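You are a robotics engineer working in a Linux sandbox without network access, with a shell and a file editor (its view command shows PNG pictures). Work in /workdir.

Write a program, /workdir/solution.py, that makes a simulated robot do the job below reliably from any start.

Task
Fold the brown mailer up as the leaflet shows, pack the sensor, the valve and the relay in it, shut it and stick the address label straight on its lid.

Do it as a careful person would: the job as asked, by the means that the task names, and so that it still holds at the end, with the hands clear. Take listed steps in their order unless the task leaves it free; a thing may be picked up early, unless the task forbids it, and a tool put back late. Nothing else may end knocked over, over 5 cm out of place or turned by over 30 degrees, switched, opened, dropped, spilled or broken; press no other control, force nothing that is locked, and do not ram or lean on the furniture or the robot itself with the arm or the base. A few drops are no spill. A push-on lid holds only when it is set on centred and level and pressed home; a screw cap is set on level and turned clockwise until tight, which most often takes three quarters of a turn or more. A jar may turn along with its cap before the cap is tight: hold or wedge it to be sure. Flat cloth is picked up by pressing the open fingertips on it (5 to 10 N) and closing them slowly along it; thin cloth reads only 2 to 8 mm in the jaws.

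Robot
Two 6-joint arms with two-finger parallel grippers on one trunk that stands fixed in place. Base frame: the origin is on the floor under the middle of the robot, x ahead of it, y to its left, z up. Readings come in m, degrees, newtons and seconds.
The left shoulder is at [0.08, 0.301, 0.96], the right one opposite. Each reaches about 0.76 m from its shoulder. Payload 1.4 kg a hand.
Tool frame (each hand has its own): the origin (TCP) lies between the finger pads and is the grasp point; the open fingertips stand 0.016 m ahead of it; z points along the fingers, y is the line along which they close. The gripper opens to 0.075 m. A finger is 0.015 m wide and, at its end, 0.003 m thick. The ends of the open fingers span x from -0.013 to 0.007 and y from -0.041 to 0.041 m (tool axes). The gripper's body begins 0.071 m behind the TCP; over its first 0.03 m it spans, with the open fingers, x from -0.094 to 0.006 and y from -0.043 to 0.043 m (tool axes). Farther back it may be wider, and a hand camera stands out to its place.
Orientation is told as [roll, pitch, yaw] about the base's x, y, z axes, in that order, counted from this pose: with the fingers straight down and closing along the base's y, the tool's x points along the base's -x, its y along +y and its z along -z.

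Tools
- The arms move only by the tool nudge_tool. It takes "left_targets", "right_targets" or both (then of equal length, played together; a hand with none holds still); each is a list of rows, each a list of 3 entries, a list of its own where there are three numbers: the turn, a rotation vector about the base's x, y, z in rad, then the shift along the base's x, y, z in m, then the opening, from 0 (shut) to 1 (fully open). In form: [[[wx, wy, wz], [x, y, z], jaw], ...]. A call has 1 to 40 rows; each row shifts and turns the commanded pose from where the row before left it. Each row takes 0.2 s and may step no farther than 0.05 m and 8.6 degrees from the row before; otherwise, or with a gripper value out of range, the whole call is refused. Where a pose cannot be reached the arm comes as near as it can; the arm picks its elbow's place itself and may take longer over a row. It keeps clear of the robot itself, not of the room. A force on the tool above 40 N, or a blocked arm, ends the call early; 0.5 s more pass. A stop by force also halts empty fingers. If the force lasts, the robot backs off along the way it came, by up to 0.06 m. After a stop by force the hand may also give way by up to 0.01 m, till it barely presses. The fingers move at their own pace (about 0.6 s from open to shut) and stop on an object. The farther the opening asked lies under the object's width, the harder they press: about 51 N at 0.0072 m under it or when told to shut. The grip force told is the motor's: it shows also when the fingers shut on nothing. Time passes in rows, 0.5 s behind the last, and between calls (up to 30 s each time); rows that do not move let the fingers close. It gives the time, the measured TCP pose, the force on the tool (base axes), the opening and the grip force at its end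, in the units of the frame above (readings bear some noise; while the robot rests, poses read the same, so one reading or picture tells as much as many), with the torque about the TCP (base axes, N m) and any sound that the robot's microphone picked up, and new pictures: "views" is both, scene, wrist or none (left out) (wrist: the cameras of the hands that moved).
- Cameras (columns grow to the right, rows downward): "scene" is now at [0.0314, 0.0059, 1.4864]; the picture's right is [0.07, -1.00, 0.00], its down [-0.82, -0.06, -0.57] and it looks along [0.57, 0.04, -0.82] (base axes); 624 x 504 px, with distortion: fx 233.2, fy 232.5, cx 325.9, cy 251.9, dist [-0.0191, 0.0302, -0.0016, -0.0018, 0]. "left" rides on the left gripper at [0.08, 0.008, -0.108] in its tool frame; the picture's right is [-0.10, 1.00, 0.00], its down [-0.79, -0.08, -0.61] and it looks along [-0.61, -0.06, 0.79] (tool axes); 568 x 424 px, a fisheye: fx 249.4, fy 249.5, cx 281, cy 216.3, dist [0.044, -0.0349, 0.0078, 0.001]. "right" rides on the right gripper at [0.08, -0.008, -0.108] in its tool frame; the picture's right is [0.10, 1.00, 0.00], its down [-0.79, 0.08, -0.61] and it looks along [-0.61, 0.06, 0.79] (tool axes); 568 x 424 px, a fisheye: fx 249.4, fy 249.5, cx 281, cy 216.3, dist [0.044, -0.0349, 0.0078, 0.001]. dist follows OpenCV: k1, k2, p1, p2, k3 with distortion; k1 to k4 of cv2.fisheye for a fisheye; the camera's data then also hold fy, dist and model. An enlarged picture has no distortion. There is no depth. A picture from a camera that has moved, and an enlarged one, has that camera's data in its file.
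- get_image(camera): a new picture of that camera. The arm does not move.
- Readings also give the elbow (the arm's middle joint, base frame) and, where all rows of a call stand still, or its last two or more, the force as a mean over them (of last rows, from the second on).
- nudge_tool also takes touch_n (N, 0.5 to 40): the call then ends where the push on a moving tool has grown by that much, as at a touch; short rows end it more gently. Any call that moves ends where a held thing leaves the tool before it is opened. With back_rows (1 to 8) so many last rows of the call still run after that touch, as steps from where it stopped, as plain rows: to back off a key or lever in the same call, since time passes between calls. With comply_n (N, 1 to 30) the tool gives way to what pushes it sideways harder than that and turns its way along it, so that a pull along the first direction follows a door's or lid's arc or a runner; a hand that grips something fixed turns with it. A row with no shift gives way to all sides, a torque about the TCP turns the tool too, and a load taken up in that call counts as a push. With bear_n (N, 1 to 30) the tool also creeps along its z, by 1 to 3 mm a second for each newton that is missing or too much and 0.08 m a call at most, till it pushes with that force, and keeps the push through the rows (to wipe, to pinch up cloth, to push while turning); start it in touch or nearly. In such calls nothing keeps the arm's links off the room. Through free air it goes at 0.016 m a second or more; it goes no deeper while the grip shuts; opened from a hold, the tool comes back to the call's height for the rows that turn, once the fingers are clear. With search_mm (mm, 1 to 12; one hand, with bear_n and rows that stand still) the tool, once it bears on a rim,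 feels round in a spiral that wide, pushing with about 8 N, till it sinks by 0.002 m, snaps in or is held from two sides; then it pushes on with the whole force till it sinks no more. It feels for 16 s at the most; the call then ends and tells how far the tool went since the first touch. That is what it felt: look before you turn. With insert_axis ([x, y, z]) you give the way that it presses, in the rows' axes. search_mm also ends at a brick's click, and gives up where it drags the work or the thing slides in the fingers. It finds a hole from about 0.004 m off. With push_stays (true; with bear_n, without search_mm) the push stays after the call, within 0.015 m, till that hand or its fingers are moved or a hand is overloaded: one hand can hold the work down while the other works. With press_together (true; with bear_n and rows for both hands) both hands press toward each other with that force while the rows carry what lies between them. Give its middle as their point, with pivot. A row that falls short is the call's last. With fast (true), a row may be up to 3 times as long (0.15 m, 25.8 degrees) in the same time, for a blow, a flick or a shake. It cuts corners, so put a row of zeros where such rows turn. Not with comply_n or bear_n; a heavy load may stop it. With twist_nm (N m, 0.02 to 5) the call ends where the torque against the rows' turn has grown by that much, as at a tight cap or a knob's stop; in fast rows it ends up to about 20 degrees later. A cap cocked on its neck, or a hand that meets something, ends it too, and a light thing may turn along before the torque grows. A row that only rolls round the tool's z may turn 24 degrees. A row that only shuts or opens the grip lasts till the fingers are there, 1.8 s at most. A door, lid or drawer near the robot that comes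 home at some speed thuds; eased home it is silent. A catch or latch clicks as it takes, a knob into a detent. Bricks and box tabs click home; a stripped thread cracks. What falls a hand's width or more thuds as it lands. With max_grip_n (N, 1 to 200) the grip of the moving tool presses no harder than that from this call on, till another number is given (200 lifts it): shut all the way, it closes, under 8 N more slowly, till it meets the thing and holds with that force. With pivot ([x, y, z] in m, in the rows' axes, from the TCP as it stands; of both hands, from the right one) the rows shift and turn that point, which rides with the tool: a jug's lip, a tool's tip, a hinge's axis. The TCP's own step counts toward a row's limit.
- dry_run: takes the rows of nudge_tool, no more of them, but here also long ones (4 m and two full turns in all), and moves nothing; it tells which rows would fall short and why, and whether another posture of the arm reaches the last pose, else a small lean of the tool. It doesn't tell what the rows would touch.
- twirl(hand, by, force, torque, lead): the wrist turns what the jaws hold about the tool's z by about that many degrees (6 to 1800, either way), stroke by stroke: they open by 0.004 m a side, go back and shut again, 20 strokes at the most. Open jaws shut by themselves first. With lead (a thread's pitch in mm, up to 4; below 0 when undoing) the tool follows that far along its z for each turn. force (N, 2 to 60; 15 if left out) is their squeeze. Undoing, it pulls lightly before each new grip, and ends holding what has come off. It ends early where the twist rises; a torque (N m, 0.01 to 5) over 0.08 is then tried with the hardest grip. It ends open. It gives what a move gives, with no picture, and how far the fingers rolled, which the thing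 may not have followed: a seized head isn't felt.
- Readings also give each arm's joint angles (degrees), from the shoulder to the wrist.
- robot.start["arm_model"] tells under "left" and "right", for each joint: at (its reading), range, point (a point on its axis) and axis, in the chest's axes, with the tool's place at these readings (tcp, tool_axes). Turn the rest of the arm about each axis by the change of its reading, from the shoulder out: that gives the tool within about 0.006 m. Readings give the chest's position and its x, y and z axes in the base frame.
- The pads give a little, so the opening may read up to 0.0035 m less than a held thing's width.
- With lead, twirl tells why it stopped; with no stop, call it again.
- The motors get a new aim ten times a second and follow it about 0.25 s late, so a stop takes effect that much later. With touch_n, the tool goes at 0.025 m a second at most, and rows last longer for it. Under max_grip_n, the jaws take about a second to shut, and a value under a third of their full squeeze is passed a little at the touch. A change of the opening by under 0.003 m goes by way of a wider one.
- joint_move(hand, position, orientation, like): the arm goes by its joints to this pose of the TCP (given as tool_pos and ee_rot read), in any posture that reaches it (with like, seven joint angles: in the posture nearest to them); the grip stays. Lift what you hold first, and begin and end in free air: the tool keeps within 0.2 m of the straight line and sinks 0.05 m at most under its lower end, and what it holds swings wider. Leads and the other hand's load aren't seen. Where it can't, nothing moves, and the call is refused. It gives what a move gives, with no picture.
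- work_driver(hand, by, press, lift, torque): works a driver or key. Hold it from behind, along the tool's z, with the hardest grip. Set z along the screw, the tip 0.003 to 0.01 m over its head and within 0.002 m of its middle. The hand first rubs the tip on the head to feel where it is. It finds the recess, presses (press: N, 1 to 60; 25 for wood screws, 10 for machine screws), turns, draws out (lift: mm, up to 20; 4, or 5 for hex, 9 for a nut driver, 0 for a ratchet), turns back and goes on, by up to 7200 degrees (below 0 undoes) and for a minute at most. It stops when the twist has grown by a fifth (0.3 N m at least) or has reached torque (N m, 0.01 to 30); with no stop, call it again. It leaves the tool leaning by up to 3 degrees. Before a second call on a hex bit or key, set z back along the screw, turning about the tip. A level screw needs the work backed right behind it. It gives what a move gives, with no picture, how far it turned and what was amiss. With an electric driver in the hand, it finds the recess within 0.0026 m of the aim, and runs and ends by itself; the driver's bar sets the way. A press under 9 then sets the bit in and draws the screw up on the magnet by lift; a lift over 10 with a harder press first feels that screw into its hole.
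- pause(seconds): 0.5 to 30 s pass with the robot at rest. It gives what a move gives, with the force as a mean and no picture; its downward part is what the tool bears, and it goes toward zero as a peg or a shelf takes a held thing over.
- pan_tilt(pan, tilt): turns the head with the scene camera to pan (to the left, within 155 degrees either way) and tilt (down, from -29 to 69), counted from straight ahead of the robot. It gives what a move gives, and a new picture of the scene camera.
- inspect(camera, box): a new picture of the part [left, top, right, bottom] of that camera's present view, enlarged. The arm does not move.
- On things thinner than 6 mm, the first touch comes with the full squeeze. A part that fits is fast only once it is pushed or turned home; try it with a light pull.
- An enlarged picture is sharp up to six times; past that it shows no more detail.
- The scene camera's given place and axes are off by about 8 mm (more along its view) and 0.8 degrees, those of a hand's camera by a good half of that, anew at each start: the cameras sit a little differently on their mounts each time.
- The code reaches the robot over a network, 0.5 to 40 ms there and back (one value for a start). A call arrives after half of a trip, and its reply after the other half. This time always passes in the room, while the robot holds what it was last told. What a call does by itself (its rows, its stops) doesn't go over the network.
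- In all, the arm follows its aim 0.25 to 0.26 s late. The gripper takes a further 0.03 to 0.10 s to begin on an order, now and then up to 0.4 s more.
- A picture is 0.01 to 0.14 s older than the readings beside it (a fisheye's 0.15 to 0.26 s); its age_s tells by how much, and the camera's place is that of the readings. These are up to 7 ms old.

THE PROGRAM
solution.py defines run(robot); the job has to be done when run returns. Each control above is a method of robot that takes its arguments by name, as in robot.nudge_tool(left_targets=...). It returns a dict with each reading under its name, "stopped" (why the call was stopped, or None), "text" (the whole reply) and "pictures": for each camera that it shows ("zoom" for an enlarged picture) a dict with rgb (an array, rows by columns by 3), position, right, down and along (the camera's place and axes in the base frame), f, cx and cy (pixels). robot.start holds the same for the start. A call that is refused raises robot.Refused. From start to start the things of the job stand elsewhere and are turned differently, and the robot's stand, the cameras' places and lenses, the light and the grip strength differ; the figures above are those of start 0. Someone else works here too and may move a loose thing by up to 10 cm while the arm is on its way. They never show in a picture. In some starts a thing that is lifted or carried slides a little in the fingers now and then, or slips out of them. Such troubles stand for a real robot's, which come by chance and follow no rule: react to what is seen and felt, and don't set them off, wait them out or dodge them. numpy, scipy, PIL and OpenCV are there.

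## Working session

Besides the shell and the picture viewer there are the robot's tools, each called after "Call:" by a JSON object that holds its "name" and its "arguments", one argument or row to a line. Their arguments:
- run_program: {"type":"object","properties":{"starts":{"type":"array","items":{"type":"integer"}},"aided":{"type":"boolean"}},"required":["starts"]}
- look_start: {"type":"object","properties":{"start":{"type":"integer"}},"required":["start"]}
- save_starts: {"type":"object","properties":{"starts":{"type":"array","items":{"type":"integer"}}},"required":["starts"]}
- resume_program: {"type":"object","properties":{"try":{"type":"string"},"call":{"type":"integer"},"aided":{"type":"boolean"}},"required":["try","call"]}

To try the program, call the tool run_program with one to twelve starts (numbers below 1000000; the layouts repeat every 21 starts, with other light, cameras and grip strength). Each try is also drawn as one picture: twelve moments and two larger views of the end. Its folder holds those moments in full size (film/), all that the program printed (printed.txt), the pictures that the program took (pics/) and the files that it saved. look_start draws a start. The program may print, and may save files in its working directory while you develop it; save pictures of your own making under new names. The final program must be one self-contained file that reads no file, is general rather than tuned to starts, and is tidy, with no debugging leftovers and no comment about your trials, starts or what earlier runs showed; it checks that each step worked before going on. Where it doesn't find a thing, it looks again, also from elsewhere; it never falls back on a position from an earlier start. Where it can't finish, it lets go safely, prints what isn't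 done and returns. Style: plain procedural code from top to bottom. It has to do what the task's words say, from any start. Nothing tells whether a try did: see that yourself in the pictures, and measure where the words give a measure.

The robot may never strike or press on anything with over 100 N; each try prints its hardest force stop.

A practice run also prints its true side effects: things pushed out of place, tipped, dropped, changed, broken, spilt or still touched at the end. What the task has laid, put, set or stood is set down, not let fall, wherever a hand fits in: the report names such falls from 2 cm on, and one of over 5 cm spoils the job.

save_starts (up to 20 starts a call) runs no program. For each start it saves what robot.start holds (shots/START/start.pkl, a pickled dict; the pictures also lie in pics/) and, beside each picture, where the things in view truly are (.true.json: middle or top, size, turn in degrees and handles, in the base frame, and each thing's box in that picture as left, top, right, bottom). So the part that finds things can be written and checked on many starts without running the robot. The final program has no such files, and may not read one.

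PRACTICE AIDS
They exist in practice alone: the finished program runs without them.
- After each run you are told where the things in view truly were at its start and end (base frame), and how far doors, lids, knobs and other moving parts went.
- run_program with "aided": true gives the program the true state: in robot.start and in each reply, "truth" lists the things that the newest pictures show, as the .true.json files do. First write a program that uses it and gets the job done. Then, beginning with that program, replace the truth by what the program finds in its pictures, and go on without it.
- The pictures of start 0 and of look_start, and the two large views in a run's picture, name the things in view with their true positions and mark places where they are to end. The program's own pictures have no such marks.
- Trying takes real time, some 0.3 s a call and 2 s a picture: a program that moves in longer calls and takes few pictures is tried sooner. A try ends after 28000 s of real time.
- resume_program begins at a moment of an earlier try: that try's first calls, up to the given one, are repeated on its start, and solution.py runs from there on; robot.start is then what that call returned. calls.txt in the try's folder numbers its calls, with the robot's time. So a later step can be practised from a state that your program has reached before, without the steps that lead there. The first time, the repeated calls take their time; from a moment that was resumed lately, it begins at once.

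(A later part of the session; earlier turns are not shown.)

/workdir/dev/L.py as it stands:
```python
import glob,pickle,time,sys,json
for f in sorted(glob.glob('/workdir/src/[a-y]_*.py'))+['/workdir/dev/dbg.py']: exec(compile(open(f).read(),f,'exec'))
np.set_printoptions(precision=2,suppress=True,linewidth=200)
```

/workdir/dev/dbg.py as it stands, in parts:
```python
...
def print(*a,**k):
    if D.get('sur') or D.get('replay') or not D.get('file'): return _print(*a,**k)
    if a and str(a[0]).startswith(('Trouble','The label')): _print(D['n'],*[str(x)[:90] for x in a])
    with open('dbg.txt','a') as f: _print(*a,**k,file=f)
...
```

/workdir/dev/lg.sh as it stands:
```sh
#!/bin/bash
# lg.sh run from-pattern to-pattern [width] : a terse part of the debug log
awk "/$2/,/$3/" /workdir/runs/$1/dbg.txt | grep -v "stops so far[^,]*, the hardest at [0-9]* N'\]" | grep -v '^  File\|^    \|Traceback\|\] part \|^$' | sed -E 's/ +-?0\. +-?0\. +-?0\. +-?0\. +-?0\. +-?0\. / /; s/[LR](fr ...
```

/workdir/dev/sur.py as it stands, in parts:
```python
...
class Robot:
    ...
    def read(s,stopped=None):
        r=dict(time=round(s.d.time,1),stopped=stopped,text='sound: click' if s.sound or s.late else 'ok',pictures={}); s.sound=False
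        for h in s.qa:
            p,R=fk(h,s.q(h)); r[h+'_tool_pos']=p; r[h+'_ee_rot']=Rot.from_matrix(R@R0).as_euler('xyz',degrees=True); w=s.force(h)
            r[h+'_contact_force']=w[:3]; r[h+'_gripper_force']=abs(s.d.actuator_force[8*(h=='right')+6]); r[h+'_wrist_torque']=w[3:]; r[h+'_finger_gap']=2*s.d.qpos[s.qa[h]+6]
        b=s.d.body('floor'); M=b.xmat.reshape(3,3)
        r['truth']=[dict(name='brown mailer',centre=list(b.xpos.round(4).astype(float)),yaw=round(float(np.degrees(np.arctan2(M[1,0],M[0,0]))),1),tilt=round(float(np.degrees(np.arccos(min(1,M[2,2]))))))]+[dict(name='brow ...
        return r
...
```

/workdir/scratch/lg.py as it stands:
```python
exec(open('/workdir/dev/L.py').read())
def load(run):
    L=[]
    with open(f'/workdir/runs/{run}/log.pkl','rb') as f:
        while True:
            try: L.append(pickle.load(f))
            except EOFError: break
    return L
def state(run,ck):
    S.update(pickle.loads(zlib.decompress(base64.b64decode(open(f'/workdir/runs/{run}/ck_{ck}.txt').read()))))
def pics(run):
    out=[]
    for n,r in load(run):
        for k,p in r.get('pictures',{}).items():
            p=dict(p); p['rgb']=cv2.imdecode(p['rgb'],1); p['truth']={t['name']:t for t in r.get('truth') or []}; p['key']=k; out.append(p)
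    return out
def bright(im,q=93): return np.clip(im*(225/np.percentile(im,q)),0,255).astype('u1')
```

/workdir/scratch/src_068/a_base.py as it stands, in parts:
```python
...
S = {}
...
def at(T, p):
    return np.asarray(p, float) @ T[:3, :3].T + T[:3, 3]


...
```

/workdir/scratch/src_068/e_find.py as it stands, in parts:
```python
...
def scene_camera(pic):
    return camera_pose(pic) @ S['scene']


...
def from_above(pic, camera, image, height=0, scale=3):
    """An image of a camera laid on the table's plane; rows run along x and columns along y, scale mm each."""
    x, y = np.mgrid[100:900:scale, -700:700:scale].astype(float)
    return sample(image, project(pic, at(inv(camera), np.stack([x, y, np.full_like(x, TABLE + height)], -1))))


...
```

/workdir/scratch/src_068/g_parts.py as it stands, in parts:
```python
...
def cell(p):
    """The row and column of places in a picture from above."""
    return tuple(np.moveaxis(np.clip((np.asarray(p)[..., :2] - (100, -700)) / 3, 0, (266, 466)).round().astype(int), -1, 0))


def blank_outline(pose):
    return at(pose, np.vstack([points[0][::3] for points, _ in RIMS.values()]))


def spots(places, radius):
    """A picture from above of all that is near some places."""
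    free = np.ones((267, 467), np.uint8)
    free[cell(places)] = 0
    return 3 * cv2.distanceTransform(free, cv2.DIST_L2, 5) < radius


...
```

```bash
cd /workdir && cat dev/o.py && python3 dev/o.py 068_start31 3 640 82 90 93 105 124 133; for r in 064_start10 065_start10; do dev/lg.sh $r 'CHECKPOINT 03' 'CHECKPOINT 04' 200; done; grep -h "tilted" runs/06[4-8]_*/dbg.txt | grep -o "front=[0-9]*" | sort | uniq -c
```

```text
"o.py run cols width n n n ... : montage of the program's own debug pictures"
import sys,glob,cv2,numpy as np
d=sys.argv[1]; d=d if '/' in d else f'/workdir/runs/{d}'; cols,w=int(sys.argv[2]),int(sys.argv[3]); a=sys.argv[4:]
F=sorted(glob.glob(d+'/o*.jpg'),key=lambda f:int(f.split('/o')[-1][:-4])); N=[int(f.split('/o')[-1][:-4]) for f in F]
if a: F=[f for f,n in zip(F,N) if any(int(x.split('-')[0])<=n<=int(x.split('-')[-1]) for x in a)]
I=[]
for f in F:
    im=cv2.resize(cv2.imread(f),(w,int(w*0.78)),interpolation=cv2.INTER_AREA); cv2.putText(im,f.split('/o')[-1][:-4],(3,14),0,0.5,(0,0,255),2); I.append(im)
I+=[I[0]*0]*(-len(I)%cols); cv2.imwrite('/workdir/scratch/m.png',np.vstack([np.hstack(I[i:i+cols]) for i in range(0,len(I),cols)]))
CHECKPOINT 03 call 103 t 197.8
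 done: the left back ear
[106] pinch 2.1 [-0.6 -2.3 -0.7] | box[0. 1. 2.] y1 t0
[107] tilted [-1.5 -1. -1.3] | front=36 box[ -1. -11. 37.] y1 t37
[111] look [ 2.4 1.8 -0.2] {'front': 11} 0.85 | box[2. 3. 2.] y1 t0
[114] look left [ 2.7 -0.6 0.2] [ 0.1 0.7 -1.1 -0. -0. 0.4] 0.85 | front=10 box[-0. 1. 2.] y1 t0
[121] 178 [ -3.6 -12.5 5.4] | front=155 Lfrontear=-54 Rfrontear=-54 box[-2. 5. 1.] y-0 t0
[125] look [-1.5 3.4 -1. ] {'front': 83, 'front_earL': -36, 'front_earR': -36} 0.92 | Rfrontear=-37 Lfrontear=-37 box[-2. 5. 1.] y-0 t0
CHECKPOINT 04 call 125 t 256.2
CHECKPOINT 03 call 106 t 201.3
 done: the left back ear
[109] pinch 2.2 [-0.5 -2.8 0.1] | box[-1. 1. 2.] y1 t0
[110] tilted [-1.5 -1.8 0.1] | front=36 box[ -1. -12. 37.] y1 t37
[114] look [ 2. 2.5 -0.4] {'front': 11} 0.86 | box[1. 4. 2.] y-0 t0
[117] look left [ 2.6 -0.4 0.2] [ 0.1 0.7 -0.9 -0.1 -0. 0.4] 0.88 | front=10 box[-1. 2. 2.] y0 t0
[124] 178 [ -1.9 -10.6 6.6] | front=155 Lfrontear=-53 Rfrontear=-53 box[-3. 5. 1.] y0 t0
[128] look [-1.6 3.4 -1.1] {'front': 83, 'front_earL': -35, 'front_earR': -36} 0.92 | Rfrontear=-37 Lfrontear=-37 box[-3. 5. 1.] y0 t0
CHECKPOINT 04 call 128 t 260.1
      1 front=11
      1 front=34
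      3 front=35
      9 front=36
     15 front=37
     13 front=38
      2 front=39
```

View /workdir/scratch/m.png

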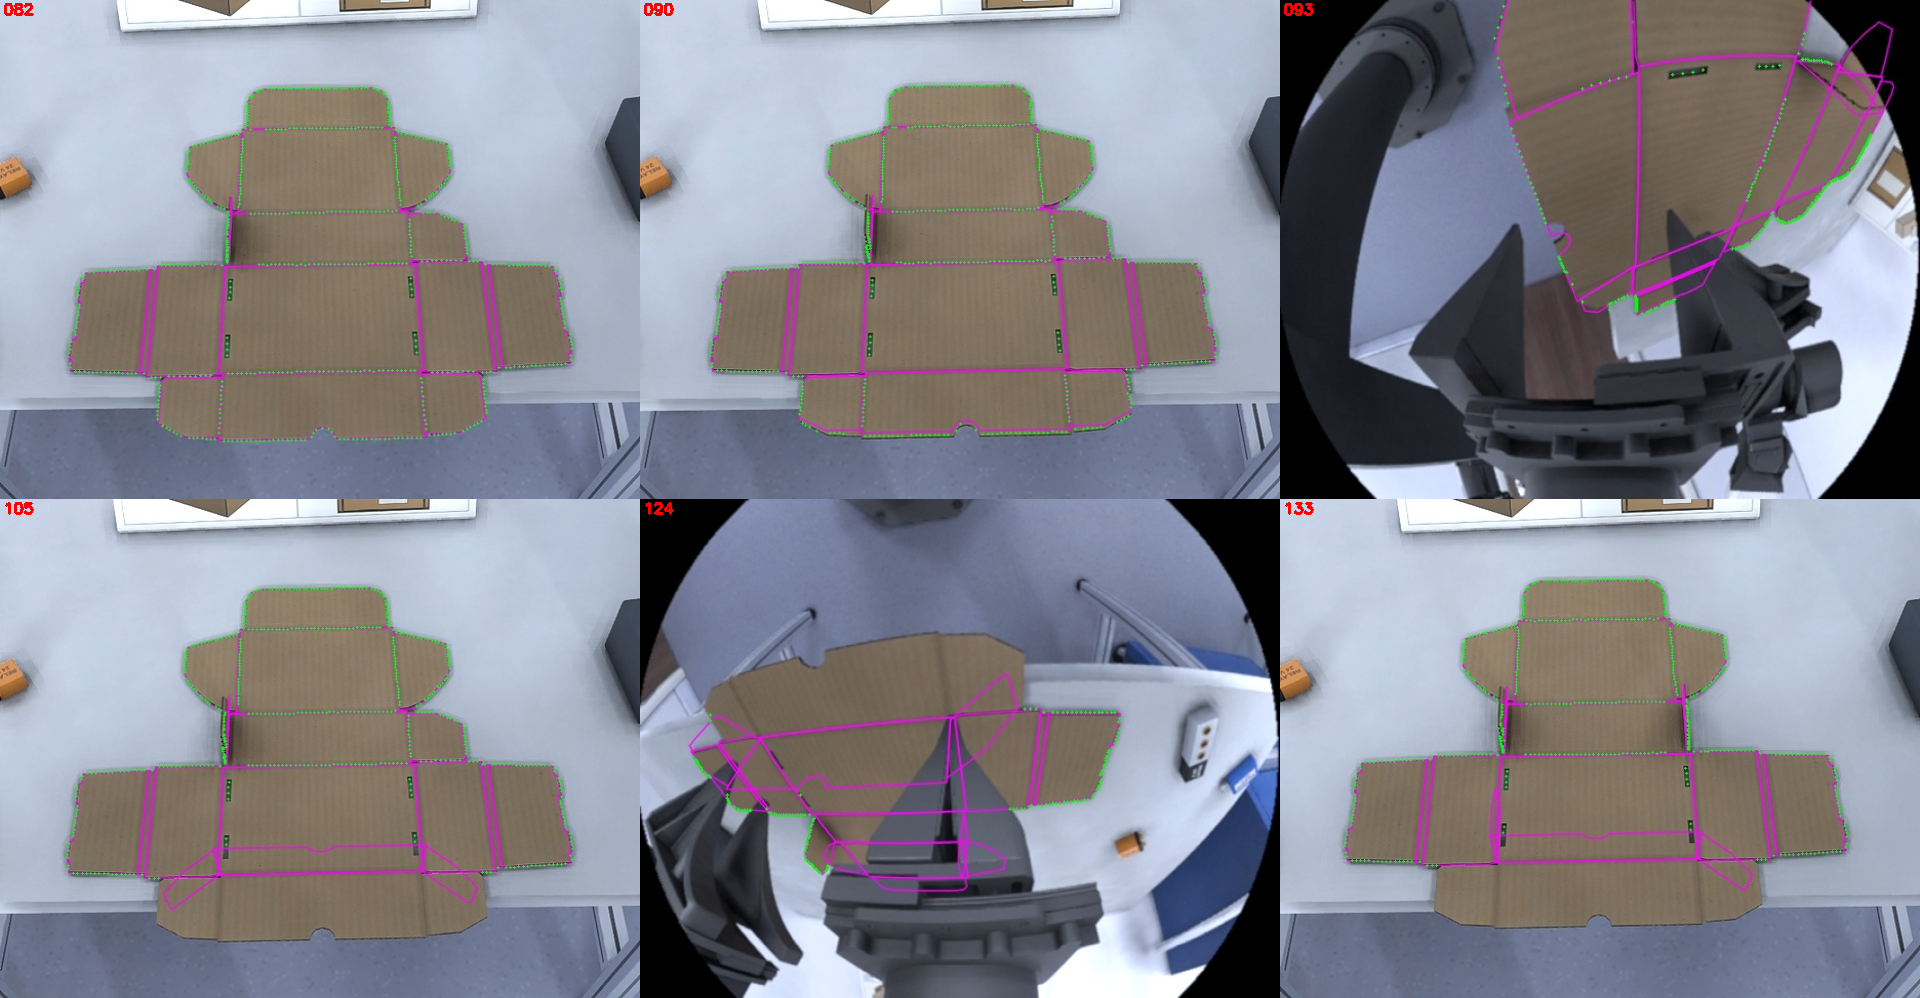

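```bash
cd /workdir && cat > scratch/t.py <<'E'
exec(open('/workdir/scratch/lg.py').read())
def first_pics(run,n):
    out=[]
    with open(f'/workdir/runs/{run}/log.pkl','rb') as f:
        for i in range(n):
            name,r=pickle.load(f)
            for k,p in r.get('pictures',{}).items(): out.append((name,k,p))
    return out
for d in sorted(glob.glob('/workdir/runs/06[568]_start*/ck_01.txt')):
    run=d.split('/')[-2]; S.clear(); state(run,'01')
    p=[p for name,k,p in first_pics(run,36) if k=='scene' and name=='get_image'][0]; p=dict(p); p['rgb']=cv2.imdecode(p['rgb'],1)
    log = np.log(from_above(p, scene_camera(p), p['rgb'][..., 0].astype(np.float32)) + 6)
    log[spots(blank_outline(S['box']), 45)] = np.nan
    row, column = cell(at(S['box'], [0, 50, 0]))
    r0=cell([S['front'],0])[0]
    prof=np.nanmedian(log[r0-7:r0+9,max(column-130,0):column+150],1)[::-1]
    print(run.ljust(12),int(run.split('start')[1])%21,S['front'],(100*(prof-prof[0])).round().astype(int))
E
python3 scratch/t.py 2>/dev/null | sort -k3 -n
```

```text
068_start39  18 193 [   0   -1   -1   -2    9   18   11  -38  -77 -108 -105 -109 -107 -107 -107 -107]
066_start5   5 202 [   0    0    0    0    0    0    0   -1   -1    1    6   -1  -48 -105 -121 -118]
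068_start35  14 202 [   0    0    0    0    0    0    0   -1   -3    6   25   18  -31  -89 -113 -113]
068_start5   5 202 [   0    0    0    0    0    0   -1   -1   -1    1    6   -1  -45 -101 -121 -118]
065_start16  16 205 [   0    0   -3   -3   -3   -3   -4   -5   14   25   31  -15  -69  -78 -114 -115]
065_start18  18 205 [   0    0    0    1    0    0    0   -1    2   15   28   -3  -76 -109 -109 -107]
066_start7   7 208 [   0    0   -1   -1    0    0   -1   -2   -3   -5   13   18  -27 -114 -115 -113]
068_start37  16 208 [   0    4    3   -1   -1   -1   -2   -2    0   13   24   18  -43  -47  -95 -115]
068_start27  6 238 [  0   0   0   0   1   3   0   2  -6 -12 -30 -40 -41 -41 -40 -41]
065_start3   3 244 [  0   1   3   3   3   5   7   2  -5  -6 -32 -41 -40 -39 -38 -38]
066_start11  11 244 [  0   0   0   0   9   8   8   7   5   3 -14 -38 -44 -43 -42 -41]
065_start6   6 247 [  0   1   1   0   1   0   0   4   5   4  -7 -19 -17 -31 -40 -43]
068_start0   0 247 [  0   1   0   0   0   0   0   4   8  11 -23 -57 -52 -52 -52 -52]
068_start24  3 247 [  0   0   0   0   0   0   0   3   4   1 -21 -40 -45 -44 -43 -43]
068_start33  12 247 [  0   0   0   1   1   2   4   6   0  -8 -34 -37 -43 -44 -43 -43]
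066_start4   4 250 [  0  -1  -1  -1  -2  -2   0   4   8  -3 -43 -46 -45 -45 -45 -45]
065_start4   4 253 [  0  -1  -1  -1  -1  -1  -1   1   1   1 -13 -43 -47 -46 -46 -46]
066_start0   0 253 [  0   0   0   1   0   0   0   0   0   5   8  11 -17 -53 -53 -53]
066_start9   9 253 [  0   0   1   1   1   2  -3  -2  -3 -32 -42 -61 -62 -61 -60 -60]
068_start32  11 253 [  0   0  -1  -1   0   0   0   0   0  -1   4  15  17  -2 -40 -46]
066_start1   1 256 [  0   0   0  -1   0   0  -1  -2  -3  -9 -30 -42 -45 -46 -47 -47]
065_start2   2 259 [  0   1   3   3   3   3   3   3   2   4  17  26  19 -28 -44 -38]
066_start2   2 259 [  0   1   2   2   2   3   3   2   2   8  18  21  -2 -33 -40 -39]
068_start23  2 262 [  0   0   2   2   2   3   3   3   2   1   8  22  23   4 -34 -40]
066_start17  17 289 [  0   0   0   1   0  -6 -15 -13 -15 -32 -47 -52 -52 -51 -51 -51]
065_start15  15 292 [  0   0   1   1   1   2  -1  -9 -10 -14 -33 -58 -57 -56 -55 -55]
066_start15  15 292 [  0   0   0   1   1   1  -2  -8 -11 -15 -35 -58 -57 -56 -55 -55]
066_start19  19 292 [  0   0   0   0   0  -2  -5   3  -1 -19 -44 -47 -46 -45 -45 -45]
065_start19  19 295 [  0   0   0   0  -1  -1  -4  -6  -2  -2 -19 -43 -47 -45 -45 -44]
065_start8   8 295 [  0   0  -1  -1  -1  -1  -1  -4  -6 -15 -27 -51 -52 -51 -51 -51]
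068_start29  8 304 [  0   0   1   1   1   1   2   2   2   3  11  10   4  -9 -26 -30]
065_start13  13 307 [  0   0   0   0   1   1   0   0   1   0   8   8  -5 -36 -46 -43]
066_start13  13 307 [  0   0   0   0   1   0   0   0   1   0   8   6  -3 -35 -47 -44]
068_start31  10 346 [  0   0   0   1   1   1   1   1   0   9  14  18  14  -7 -34 -41]
065_start10  10 358 [  0   0   0   0   0   0   1   2   2   3   3   4   6   5  -8 -32]
```

```bash
cd /workdir && dev/lg.sh 068_start27 'CHECKPOINT 03' 'zzz' 230 | grep -v "^ done" | head -90
```

```text
CHECKPOINT 03 call 140 t 248.8
[143] pinch 2.3 [ 1.4 -9.8 -2. ] | box[-3. 5. 2.] y1 t0
[144] tilted [ -4.7 -13.5 -9. ] | front=38 back=-2 Router=4 box[ -6. -12. 38.] y4 t38
[148] look [6.8 7.6 3.8] {'front': 10} 0.88 | box[ 4. 13. 2.] y5 t0
[151] look left [-0.6 -0.6 -0.3] [ 0.2 -0.1 1. 0.2 -0.6 0.1] 0.92 | front=11 box[-2. 6. 2.] y1 t0
[158] 178 [-2.3 -5.5 5.4] | front=162 Lfrontear=-79 Rfrontear=-79 box[-2. 6. 1.] y0 t0
[159] 178b [-2.1 -5.4 5.1] | front=162 Lfrontear=-79 Rfrontear=-79 box[-2. 7. 1.] y0 t0
[163] look [0.9 0.7 0.3] {'front': 90, 'front_earL': -41, 'front_earR': -41} 0.92 | Rfrontear=-42 Lfrontear=-42 box[-2. 7. 1.] y0 t0
[163] edge front 0.29 91.5 | Rfrontear=-42 Lfrontear=-42 box[-3. 6. 1.] y0 t0
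CHECKPOINT 04 call 163 t 309.6
[166] look right [ 1.5 -0.7 -0.1] [ 0.1 0.4 1.3 -0.2 0.1 -0.4] 0.91 | front=92 box[-3. 6. 1.] y0 t0
[171] in [-3.4 -0.6 -0.4] | box[-4. 7. 2.] y0 t0
[176] catch False [-33.2 0.1 4.1] | Rbackear=81 front=92 box[-4. 7. 2.] y0 t0
[178] in [-17.9 -1.2 0.1] | Rbackear=39 front=92 box[-4. 7. 2.] y0 t0
[183] catch False [-35.2 -0.9 -10.9] | Rbackear=80 front=92 box[-4. 7. 2.] y0 t0
[185] in [-17.4 -1.5 -0.3] | Rbackear=41 front=92 box[-4. 7. 2.] y0 t0
[190] catch False [-34.9 -0.1 -12.5] | Rbackear=80 front=92 box[-4. 7. 2.] y0 t0
[192] in [-18.6 -2.1 -0.1] | Rbackear=42 front=92 box[-4. 7. 2.] y0 t0
[197] catch False [-35.1 -0.5 -12.3] | Rbackear=80 front=92 box[-3. 6. 2.] y0 t0
<run_path>.Failed: the edge of a flap slips off the finger
 | Rbackear=43 box[-3. 6. 2.] y0 t0
Trouble: the edge of a flap slips off the finger
[202] look [-0.9 -1.5 0.7] {'back_earR': 42} 0.93 | Rfrontear=-42 Lfrontear=-42 Rbackear=43 box[-4. 4. 2.] y1 t0
[205] look right [ 1.9 -0.1 -0.1] [-0. 0.5 0.9 -0.2 0.4 -0.3] 0.95 | Rbackear=43 front=92 box[-3. 5. 2.] y1 t0
[213] look [-1.8 0.2 0.1] {'back_earR': 94} 0.92 | Rfrontear=-42 Lfrontear=-42 box[-4. 6. 2.] y1 t0
CHECKPOINT 05 call 213 t 391.5
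[213] edge front_earL 0.43 -42.0 | Rfrontear=-42 Lfrontear=-42 box[-3. 6. 2.] y1 t0
[216] look left [-1. -1.5 -0.2] [ 0.4 -0.2 0.7 -0.5 -0.3 0.2] 0.99 | Lfrontear=-42 Rfrontear=-42 front=92 box[-3. 6. 2.] y1 t0
[221] ear [-4. -8.8 0.7] | Lfrontear=172 Rfrontear=-42 front=90 box[-5. 2. 2.] y4 t0
[225] look [-2. -3.5 2.8] {'front': 91} 0.92 | Rfrontear=-42 box[-5. 2. 2.] y4 t0
[225] edge front_earL 0.37 93.0 | Rfrontear=-42 box[-3. 5. 2.] y1 t0
CHECKPOINT 06 call 225 t 422.7
[225] edge front_earR 0.3 -42.0 | Rfrontear=-42 box[-3. 5. 2.] y1 t0
[228] look right [-2.3 0.7 0.1] [-0.1 -0.6 -1.5 -0. 0.2 -0.4] 0.89 | Rfrontear=-42 front=90 box[-3. 5. 2.] y1 t0
[233] ear [-6.3 -3.5 5.5] | Rfrontear=172 front=91 box[-1. -2. 2.] y4 t0
[237] look [ 0.8 -8.1 2.6] {'front': 91} 0.92 | front=91 box[-1. -2. 2.] y3 t0
[237] edge front_earR 0.29 91.5 | front=91 box[-2. 6. 2.] y0 t0
CHECKPOINT 07 call 237 t 449.2
[240] look left [ 2.4 -1.1 0.3] [ 0.1 0.7 1.3 0.1 -0.8 0.4] 1.0 | front=91 box[-2. 6. 2.] y0 t0
[246] down | Linner=5 Lwalltop=6 front=90 Louter=11 box[-8. 2. 2.] y3 t0
[247] up [ 1.8 -2.1 -2.5] | Linner=13 front=91 Lwalltop=17 box[-7. 1. 2.] y3 t0
[251] look [-4.1 -5.1 2.6] {'outerL': 46} 0.91 | Linner=1 Lwalltop=5 Louter=44 box[-7. 1. 2.] y3 t0
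CHECKPOINT 08 call 251 t 483.3
[258] raised r at [90.7 62.4 40.1] miss [ 0.7 -1.7 -9.4] rot [-2.1 -0.3 1.3] F [ 1. -3.9 13.8] gap 1.9 grip 54
[259] look [1.4 1. 0.2] {'back': 51} 0.92 | front=86 Louter=43 back=51 box[-1. 7. 1.] y0 t0
[265] raised r at [93.2 35.4 30.7] miss [ 3.2 -12.4 -17.7] rot [-4.9 -2.6 2.1] F [-0.2 -8.3 15. ] gap 2.2 grip 54
[266] look [1.2 7.7 4.3] {'back': 66} 0.86 | front=86 Louter=43 back=66 box[-1. 14. 1.] y5 t0
<run_path>.Failed: the fingers have missed the ear
 | front=86 Louter=43 Lwalltop=4 back=24 box[-2. 8. 1.] y1 t0
Trouble: the fingers have missed the ear
 margin 272 right -4 4 [23. 62. 14. 95. 90. 5.]
 ! 272 ['stopped in row 11 (right hand): the arm was blocked (hand on something outside); ']
 ! 273 ['stopped in row 8 (right hand): the arm was blocked; ']
[277] look [-7.9 14.7 -1.6] {'back': -10} 0.43 | Linner=1 Lwalltop=4 Louter=42 box[-12. -3. 24.] y-1 t23
[283] look [ 2.7 17.4 -0.3] {'lid': 0} 0.42 | Linner=1 Lwalltop=4 Louter=42 box[-3. -1. 24.] y-0 t22
[289] look [ 2.4 17. -0.6] {'lid': 0} 0.42 | Linner=1 Lwalltop=4 Louter=42 box[-3. -2. 24.] y-0 t22
[295] look [ 1.3 16.8 -0.5] {'lid': 1} 0.41 | Linner=1 Lwalltop=4 Louter=41 box[-1. -1. 23.] y-0 t22
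<run_path>.Failed: the fingers have missed the ear
 | Louter=41 front=81 back=16 Lwalltop=4 Linner=1 box[ 1. -19. 1.] y0 t0
Trouble: the fingers have missed the ear
 margin 302 right -4 4 [19. 67. 14. 96. 91. 20.]
 ! 302 ['stopped in row 15 (right hand): the arm was blocked; ']
 ! 304 ['stopped in row 2 (right hand): the arm was blocked; ']
<run_path>.Failed: a move ended short: stopped in row 2 (right hand): the arm was blocked; 
 | Lfrontear=80 Linner=1 Lwalltop=4 Louter=41 front=81 lid=-1 box[ -3. -18. 20.] y0 t19
Trouble: a move ended short: stopped in row 2 (right hand): the arm was blocked; 
 margin 305 right -4 4 [15. 59. 14. 94. 90. 16.]
 ! 305 ["right hand out of reach, approached as far as the arm can: row 8 (row 8: the arm can't take that pose from this posture; short by 0.014 m and 0.0 degrees)", 'stopped in row 9 (right hand): the arm was blocked; ']
 ! 306 ['stopped in row 5 (right hand): the arm was blocked; ']
```

```bash
cd /workdir && python3 dev/o.py 068_start27 2 900 251 259 266 277; dev/lg.sh 068_start27 'calib' 'CHECKPOINT 03' 200 | grep -E "calib|catch|in \[|look left"; grep -h "raised r\|raised l" runs/068_*/dbg.txt runs/066_*/dbg.txt | grep -v "l at \[-2[0-9]" | sed -E 's/ +/ /g' | awk '{print}' | cut -c1-130 | head -60
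```

```text
[29] calibration [ 1.5 -0.3 0.6 -0.2 1.7 1.9] [-1.6 1.8 -2.6 5.6 0.1 1.1] [array([ 2.5, -4.6, -3.9]), array([-5.4, -1. , 7.3])] 0.84 8 | box[ 7. -2. 1.] y1 t0
[125] look left [ 2.1 -1.1 -0.1] [ 0.3 0.5 0.5 -0.3 -0.5 0. ] 0.9 | box[-3. 6. 2.] y1 t0
[129] in [ 2.8 -1. 0.5] | box[-5. 7. 2.] y1 t0
[134] catch True [-3.4 -0.5 -8. ] | Lbackear=32 box[-5. 7. 2.] y1 t0
[138] raised l at [-89.7 58.2 48.1] miss [ 0.3 -0.9 -1.7] rot [-0.9 -0.2 -0.1] F [0.2 0.3 9.5] gap 2.1 grip 51
[144] raised l at [-88.4 38.4 43.1] miss [ 1.6 -2.8 -3.3] rot [-1.2 0.3 -0.8] F [ 0.6 -0.5 8.9] gap 1.9 grip 51
[151] raised l at [-89.6 33.9 45.3] miss [ 0.4 -1.8 1.5] rot [-0.5 0.4 -0.2] F [-1.3 -6.8 16. ] gap 2.2 grip 51
[246] raised l at [-90.6 59.7 47.9] miss [-0.6 0.6 -1.9] rot [ 0.1 -0.3 0.1] F [-0.4 1. 8.7] gap 1.9 grip 60
[253] raised l at [-90.3 40.8 44. ] miss [-0.3 0.1 -2.2] rot [-0.5 -0.2 -0.3] F [-1.3 -8.5 17.8] gap 2.1 grip 60
[260] raised l at [-91.8 35.8 37.9] miss [-1.8 0.1 -5.8] rot [-0.6 -0.2 -0.1] F [-0.8 -0.4 8.2] gap 1.9 grip 60
[207] raised r at [91.3 59.1 43.5] miss [ 1.3 -0. -6.3] rot [-1.5 0.4 -0.6] F [0.2 3.8 4.6] gap 2.0 grip 56
[214] raised r at [89.5 39.9 42.2] miss [-0.5 -1.6 -4.3] rot [-1.4 0.2 0.5] F [-0.4 0.1 8.2] gap 1.9 grip 55
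[221] raised r at [89.8 32.9 45.8] miss [-0.2 -2.8 2. ] rot [-1. -0.1 -0.2] F [ 0.8 -5.3 12.5] gap 2.0 grip 55
[258] raised r at [90.7 62.4 40.1] miss [ 0.7 -1.7 -9.4] rot [-2.1 -0.3 1.3] F [ 1. -3.9 13.8] gap 1.9 grip 54
[265] raised r at [93.2 35.4 30.7] miss [ 3.2 -12.4 -17.7] rot [-4.9 -2.6 2.1] F [-0.2 -8.3 15. ] gap 2.2 grip 54
[177] raised r at [89. 56.7 46.8] miss [-1. -2.4 -2.9] rot [-1.2 0.6 -0.2] F [0.1 1.9 7.2] gap 1.8 grip 58
[184] raised r at [88.4 38.4 47.6] miss [-1.6 -2.7 1.3] rot [-0.5 0.6 0.4] F [ 0.1 -2. 9.9] gap 1.7 grip 58
[191] raised r at [88.1 33.8 43.5] miss [-1.9 -1.9 -0.3] rot [-0.6 0.6 0.2] F [0.1 0.8 7.1] gap 2.1 grip 58
[163] raised r at [89. 71.1 49.2] miss [-1. 0.3 0.9] rot [-0.5 0.5 -0.1] F [-1.4 4.9 4.3] gap 2.0 grip 58
[170] raised r at [97.3 50.6 34.3] miss [ 7.3 -7.2 -15.5] rot [-3. 0.8 -1.7] F [-0.8 5.6 -0.5] gap 1.9 grip 58
[178] raised r at [92. 48.7 45.8] miss [ 2. -1.7 -3.2] rot [-0.6 0.2 0.3] F [-0.9 2.9 1.9] gap 1.9 grip 58
[185] raised r at [91.3 39.7 37.7] miss [ 1.3 -6.7 -10.4] rot [-1.6 -0.1 1. ] F [-0.3 3.1 2.7] gap 2.0 grip 58
[192] raised r at [96.8 32.5 31.1] miss [ 6.8 -10.1 -15.8] rot [-2.7 0.1 -0. ] F [0.5 1.7 1.7] gap 1.9 grip 58
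[200] raised r at [93.7 33. 34.9] miss [ 3.7 -7.5 -11.2] rot [-1.5 -0.3 0.7] F [-0.3 1.5 3. ] gap 2.2 grip 58
[207] raised r at [92.7 31.2 32.4] miss [ 2.7 -8.1 -13.2] rot [-1.7 -0.5 0.7] F [0.4 1.1 4.7] gap 2.2 grip 58
[214] raised r at [92.2 32.1 37.1] miss [ 2.2 -6.6 -8.1] rot [-1. -0.6 1. ] F [0. 2.6 3.1] gap 2.0 grip 58
[175] raised r at [90.9 56.2 46.4] miss [ 0.9 -4.6 -3.3] rot [-1.5 0.1 0.2] F [1.4 0.6 8.6] gap 2.0 grip 56
[182] raised r at [91.2 35.9 47.2] miss [ 1.2 -6.8 0.2] rot [-1.6 -0.2 0.6] F [ 0.9 -4.8 14.2] gap 1.8 grip 56
[189] raised r at [90.3 30.7 41.4] miss [ 0.3 -5. -2.4] rot [-1.6 -0.4 0.8] F [ 0.3 -1.1 8.2] gap 1.9 grip 56
[185] raised r at [96. 56.1 38.5] miss [ 6. -4.7 -11.3] rot [-2.2 0.3 -1.4] F [0.2 3.4 4.3] gap 2.1 grip 59
[192] raised r at [90.2 40.8 43.1] miss [ 0.2 -1.9 -3.8] rot [-1. 0. 0.2] F [-0.5 -0. 8.1] gap 2.5 grip 59
[199] raised r at [91. 33.8 39.7] miss [ 1. -1.8 -4.1] rot [-1. -0. -0.1] F [-0.8 0.4 6.3] gap 1.8 grip 59
[217] raised r at [92.7 58. 45.3] miss [ 2.7 -1.1 -4.5] rot [-1.2 -0.2 -0. ] F [-0.8 2.6 6.6] gap 2.0 grip 50
[224] raised r at [93. 39.3 43.6] miss [ 3. -2.5 -3. ] rot [-0.5 -0.3 -0.1] F [0.8 1.2 7.7] gap 2.1 grip 49
[231] raised r at [96.5 30.2 35.4] miss [ 6.5 -5.5 -8.4] rot [-2. -0.4 -0.2] F [0. 1.8 4.1] gap 2.0 grip 50
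[176] raised l at [-91.2 56.6 49.4] miss [-1.2 -2.5 -0.4] rot [-0.4 -0.7 -0.6] F [-0.2 -1.6 12.1] gap 1.8 grip 55
[183] raised l at [-91.1 37.6 45.6] miss [-1.1 -3.7 -0.8] rot [-0.4 -0.3 -0.6] F [-1.4 -2. 11.8] gap 2.1 grip 55
[190] raised l at [-91.3 30.8 41.9] miss [-1.3 -4.9 -1.8] rot [-0.4 -0.3 -0.9] F [-0.6 -3.4 12.4] gap 2.0 grip 55
[170] raised r at [95.9 53.3 36.9] miss [ 5.9 -5.8 -12.8] rot [-2.2 0.1 -1.1] F [0.5 2.4 4.3] gap 2.1 grip 50
[177] raised r at [90.3 37.3 40.6] miss [ 0.3 -4.4 -5.9] rot [-1.6 0.2 -0.1] F [0.9 0.8 6.8] gap 2.1 grip 50
[184] raised r at [89.3 31.9 41.9] miss [-0.7 -3.8 -1.9] rot [-0.9 0.3 -0. ] F [ 0.8 -1.5 8.7] gap 2.0 grip 50
[181] raised r at [89.2 56.5 50.8] miss [-0.8 -2.6 1.1] rot [-0.1 0.6 0.1] F [ 0.9 -3.8 12.6] gap 2.2 grip 60
[188] raised r at [87.5 39.7 44. ] miss [-2.5 -1.5 -2.3] rot [-0.6 0.3 1. ] F [-0.3 1.1 7.1] gap 2.0 grip 60
[195] raised r at [88.7 32.5 40.6] miss [-1.3 -3.1 -3.1] rot [-0.7 0.3 0.9] F [0. 0.3 7.2] gap 1.6 grip 60
[163] raised l at [-90.3 57.3 52.5] miss [-0.3 -1.8 2.7] rot [ 0.2 0. -0.1] F [-1.4 -5.8 17.4] gap 1.8 grip 51
[170] raised l at [-87.6 39.4 43.9] miss [ 2.4 -1.5 -2.4] rot [-0.4 0.3 -0.8] F [-0. 3.8 5. ] gap 1.7 grip 52
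[177] raised l at [-89.1 33.9 46.7] miss [ 0.9 -1.8 2.9] rot [-0.2 0.4 -0.2] F [-0.1 -6.2 17. ] gap 2.4 grip 51
[141] raised r at [93.9 57.7 43.1] miss [ 3.9 -3.1 -6.7] rot [-1.6 0.1 -0.7] F [-0.2 2.6 4.4] gap 1.9 grip 58
[148] raised r at [90.9 38.7 41.7] miss [ 0.9 -4. -5.3] rot [-1.7 0. 0.4] F [-0.8 1.7 6.9] gap 1.9 grip 58
[154] raised r at [92.6 30. 37.4] miss [ 2.6 -5.6 -6.4] rot [-2. -0.2 -0.1] F [-1.1 3.5 4.9] gap 1.8 grip 58
[179] raised r at [89.7 58.5 48.8] miss [-0.3 -4. -0.8] rot [-1.2 0.7 -0.3] F [ 1.1 -5. 14. ] gap 2.2 grip 56
[186] raised r at [96.2 37.2 33.1] miss [ 6.2 -7.7 -14.6] rot [-3.2 0.9 -0.9] F [0.6 2. 4.6] gap 2.2 grip 56
[193] raised r at [87.5 33.9 40.3] miss [-2.5 -1.8 -3.5] rot [-1. 0.9 1.3] F [-0.9 -1. 8.2] gap 2.0 grip 56
[200] raised r at [90.2 32.6 39. ] miss [ 0.2 -3. -4.7] rot [-1.5 0.5 0.7] F [-0.9 3.8 3. ] gap 1.9 grip 56
[179] raised r at [92. 56.2 42.9] miss [ 2. -2.9 -6.9] rot [-1.6 0.2 -0.6] F [0.5 3.1 4.9] gap 2.2 grip 58
[186] raised r at [96.1 35.5 35.1] miss [ 6.1 -6.6 -11.6] rot [-2.8 0.3 -1.5] F [0.4 1.8 4.4] gap 2.0 grip 58
[193] raised r at [91.3 32.8 35.8] miss [ 1.3 -2.8 -8. ] rot [-1.7 0.4 0.1] F [-0.5 1.2 5.5] gap 2.1 grip 58
[200] raised r at [90.4 34.5 39.2] miss [ 0.4 -1.2 -4.6] rot [-0.9 0.3 -0.3] F [-0.5 2.1 4.8] gap 2.2 grip 58
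[162] raised r at [89.2 58. 47.2] miss [-0.8 -1.1 -2.6] rot [-1.1 0.3 0.2] F [ 0.6 -1.6 10.1] gap 2.0 grip 54
[169] raised r at [87.6 39.5 45.8] miss [-2.4 -1.7 -0.6] rot [-1. 0.2 0.5] F [-0.4 -2.3 10.2] gap 1.8 grip 54
[176] raised r at [91.4 31.9 37.6] miss [ 1.4 -3.8 -6.2] rot [-2. 0.1 0.2] F [-0.1 0.9 6.5] gap 2.2 grip 54
[183] raised r at [89.8 57.8 46.9] miss [-0.2 -1.3 -2.9] rot [-1.3 0.7 -0.6] F [-0.2 2.5 6.4] gap 1.9 grip 50
[190] raised r at [92.6 34.9 38.6] miss [ 2.6 -6.7 -8. ] rot [-2.2 0.7 -0.9] F [0.2 1. 6.2] gap 2.0 grip 50
[197] raised r at [92.4 27.9 35. ] miss [ 2.4 -7.8 -8.8] rot [-2.2 0.6 -0.6] F [1.5 0.7 5.2] gap 2.3 grip 50
```

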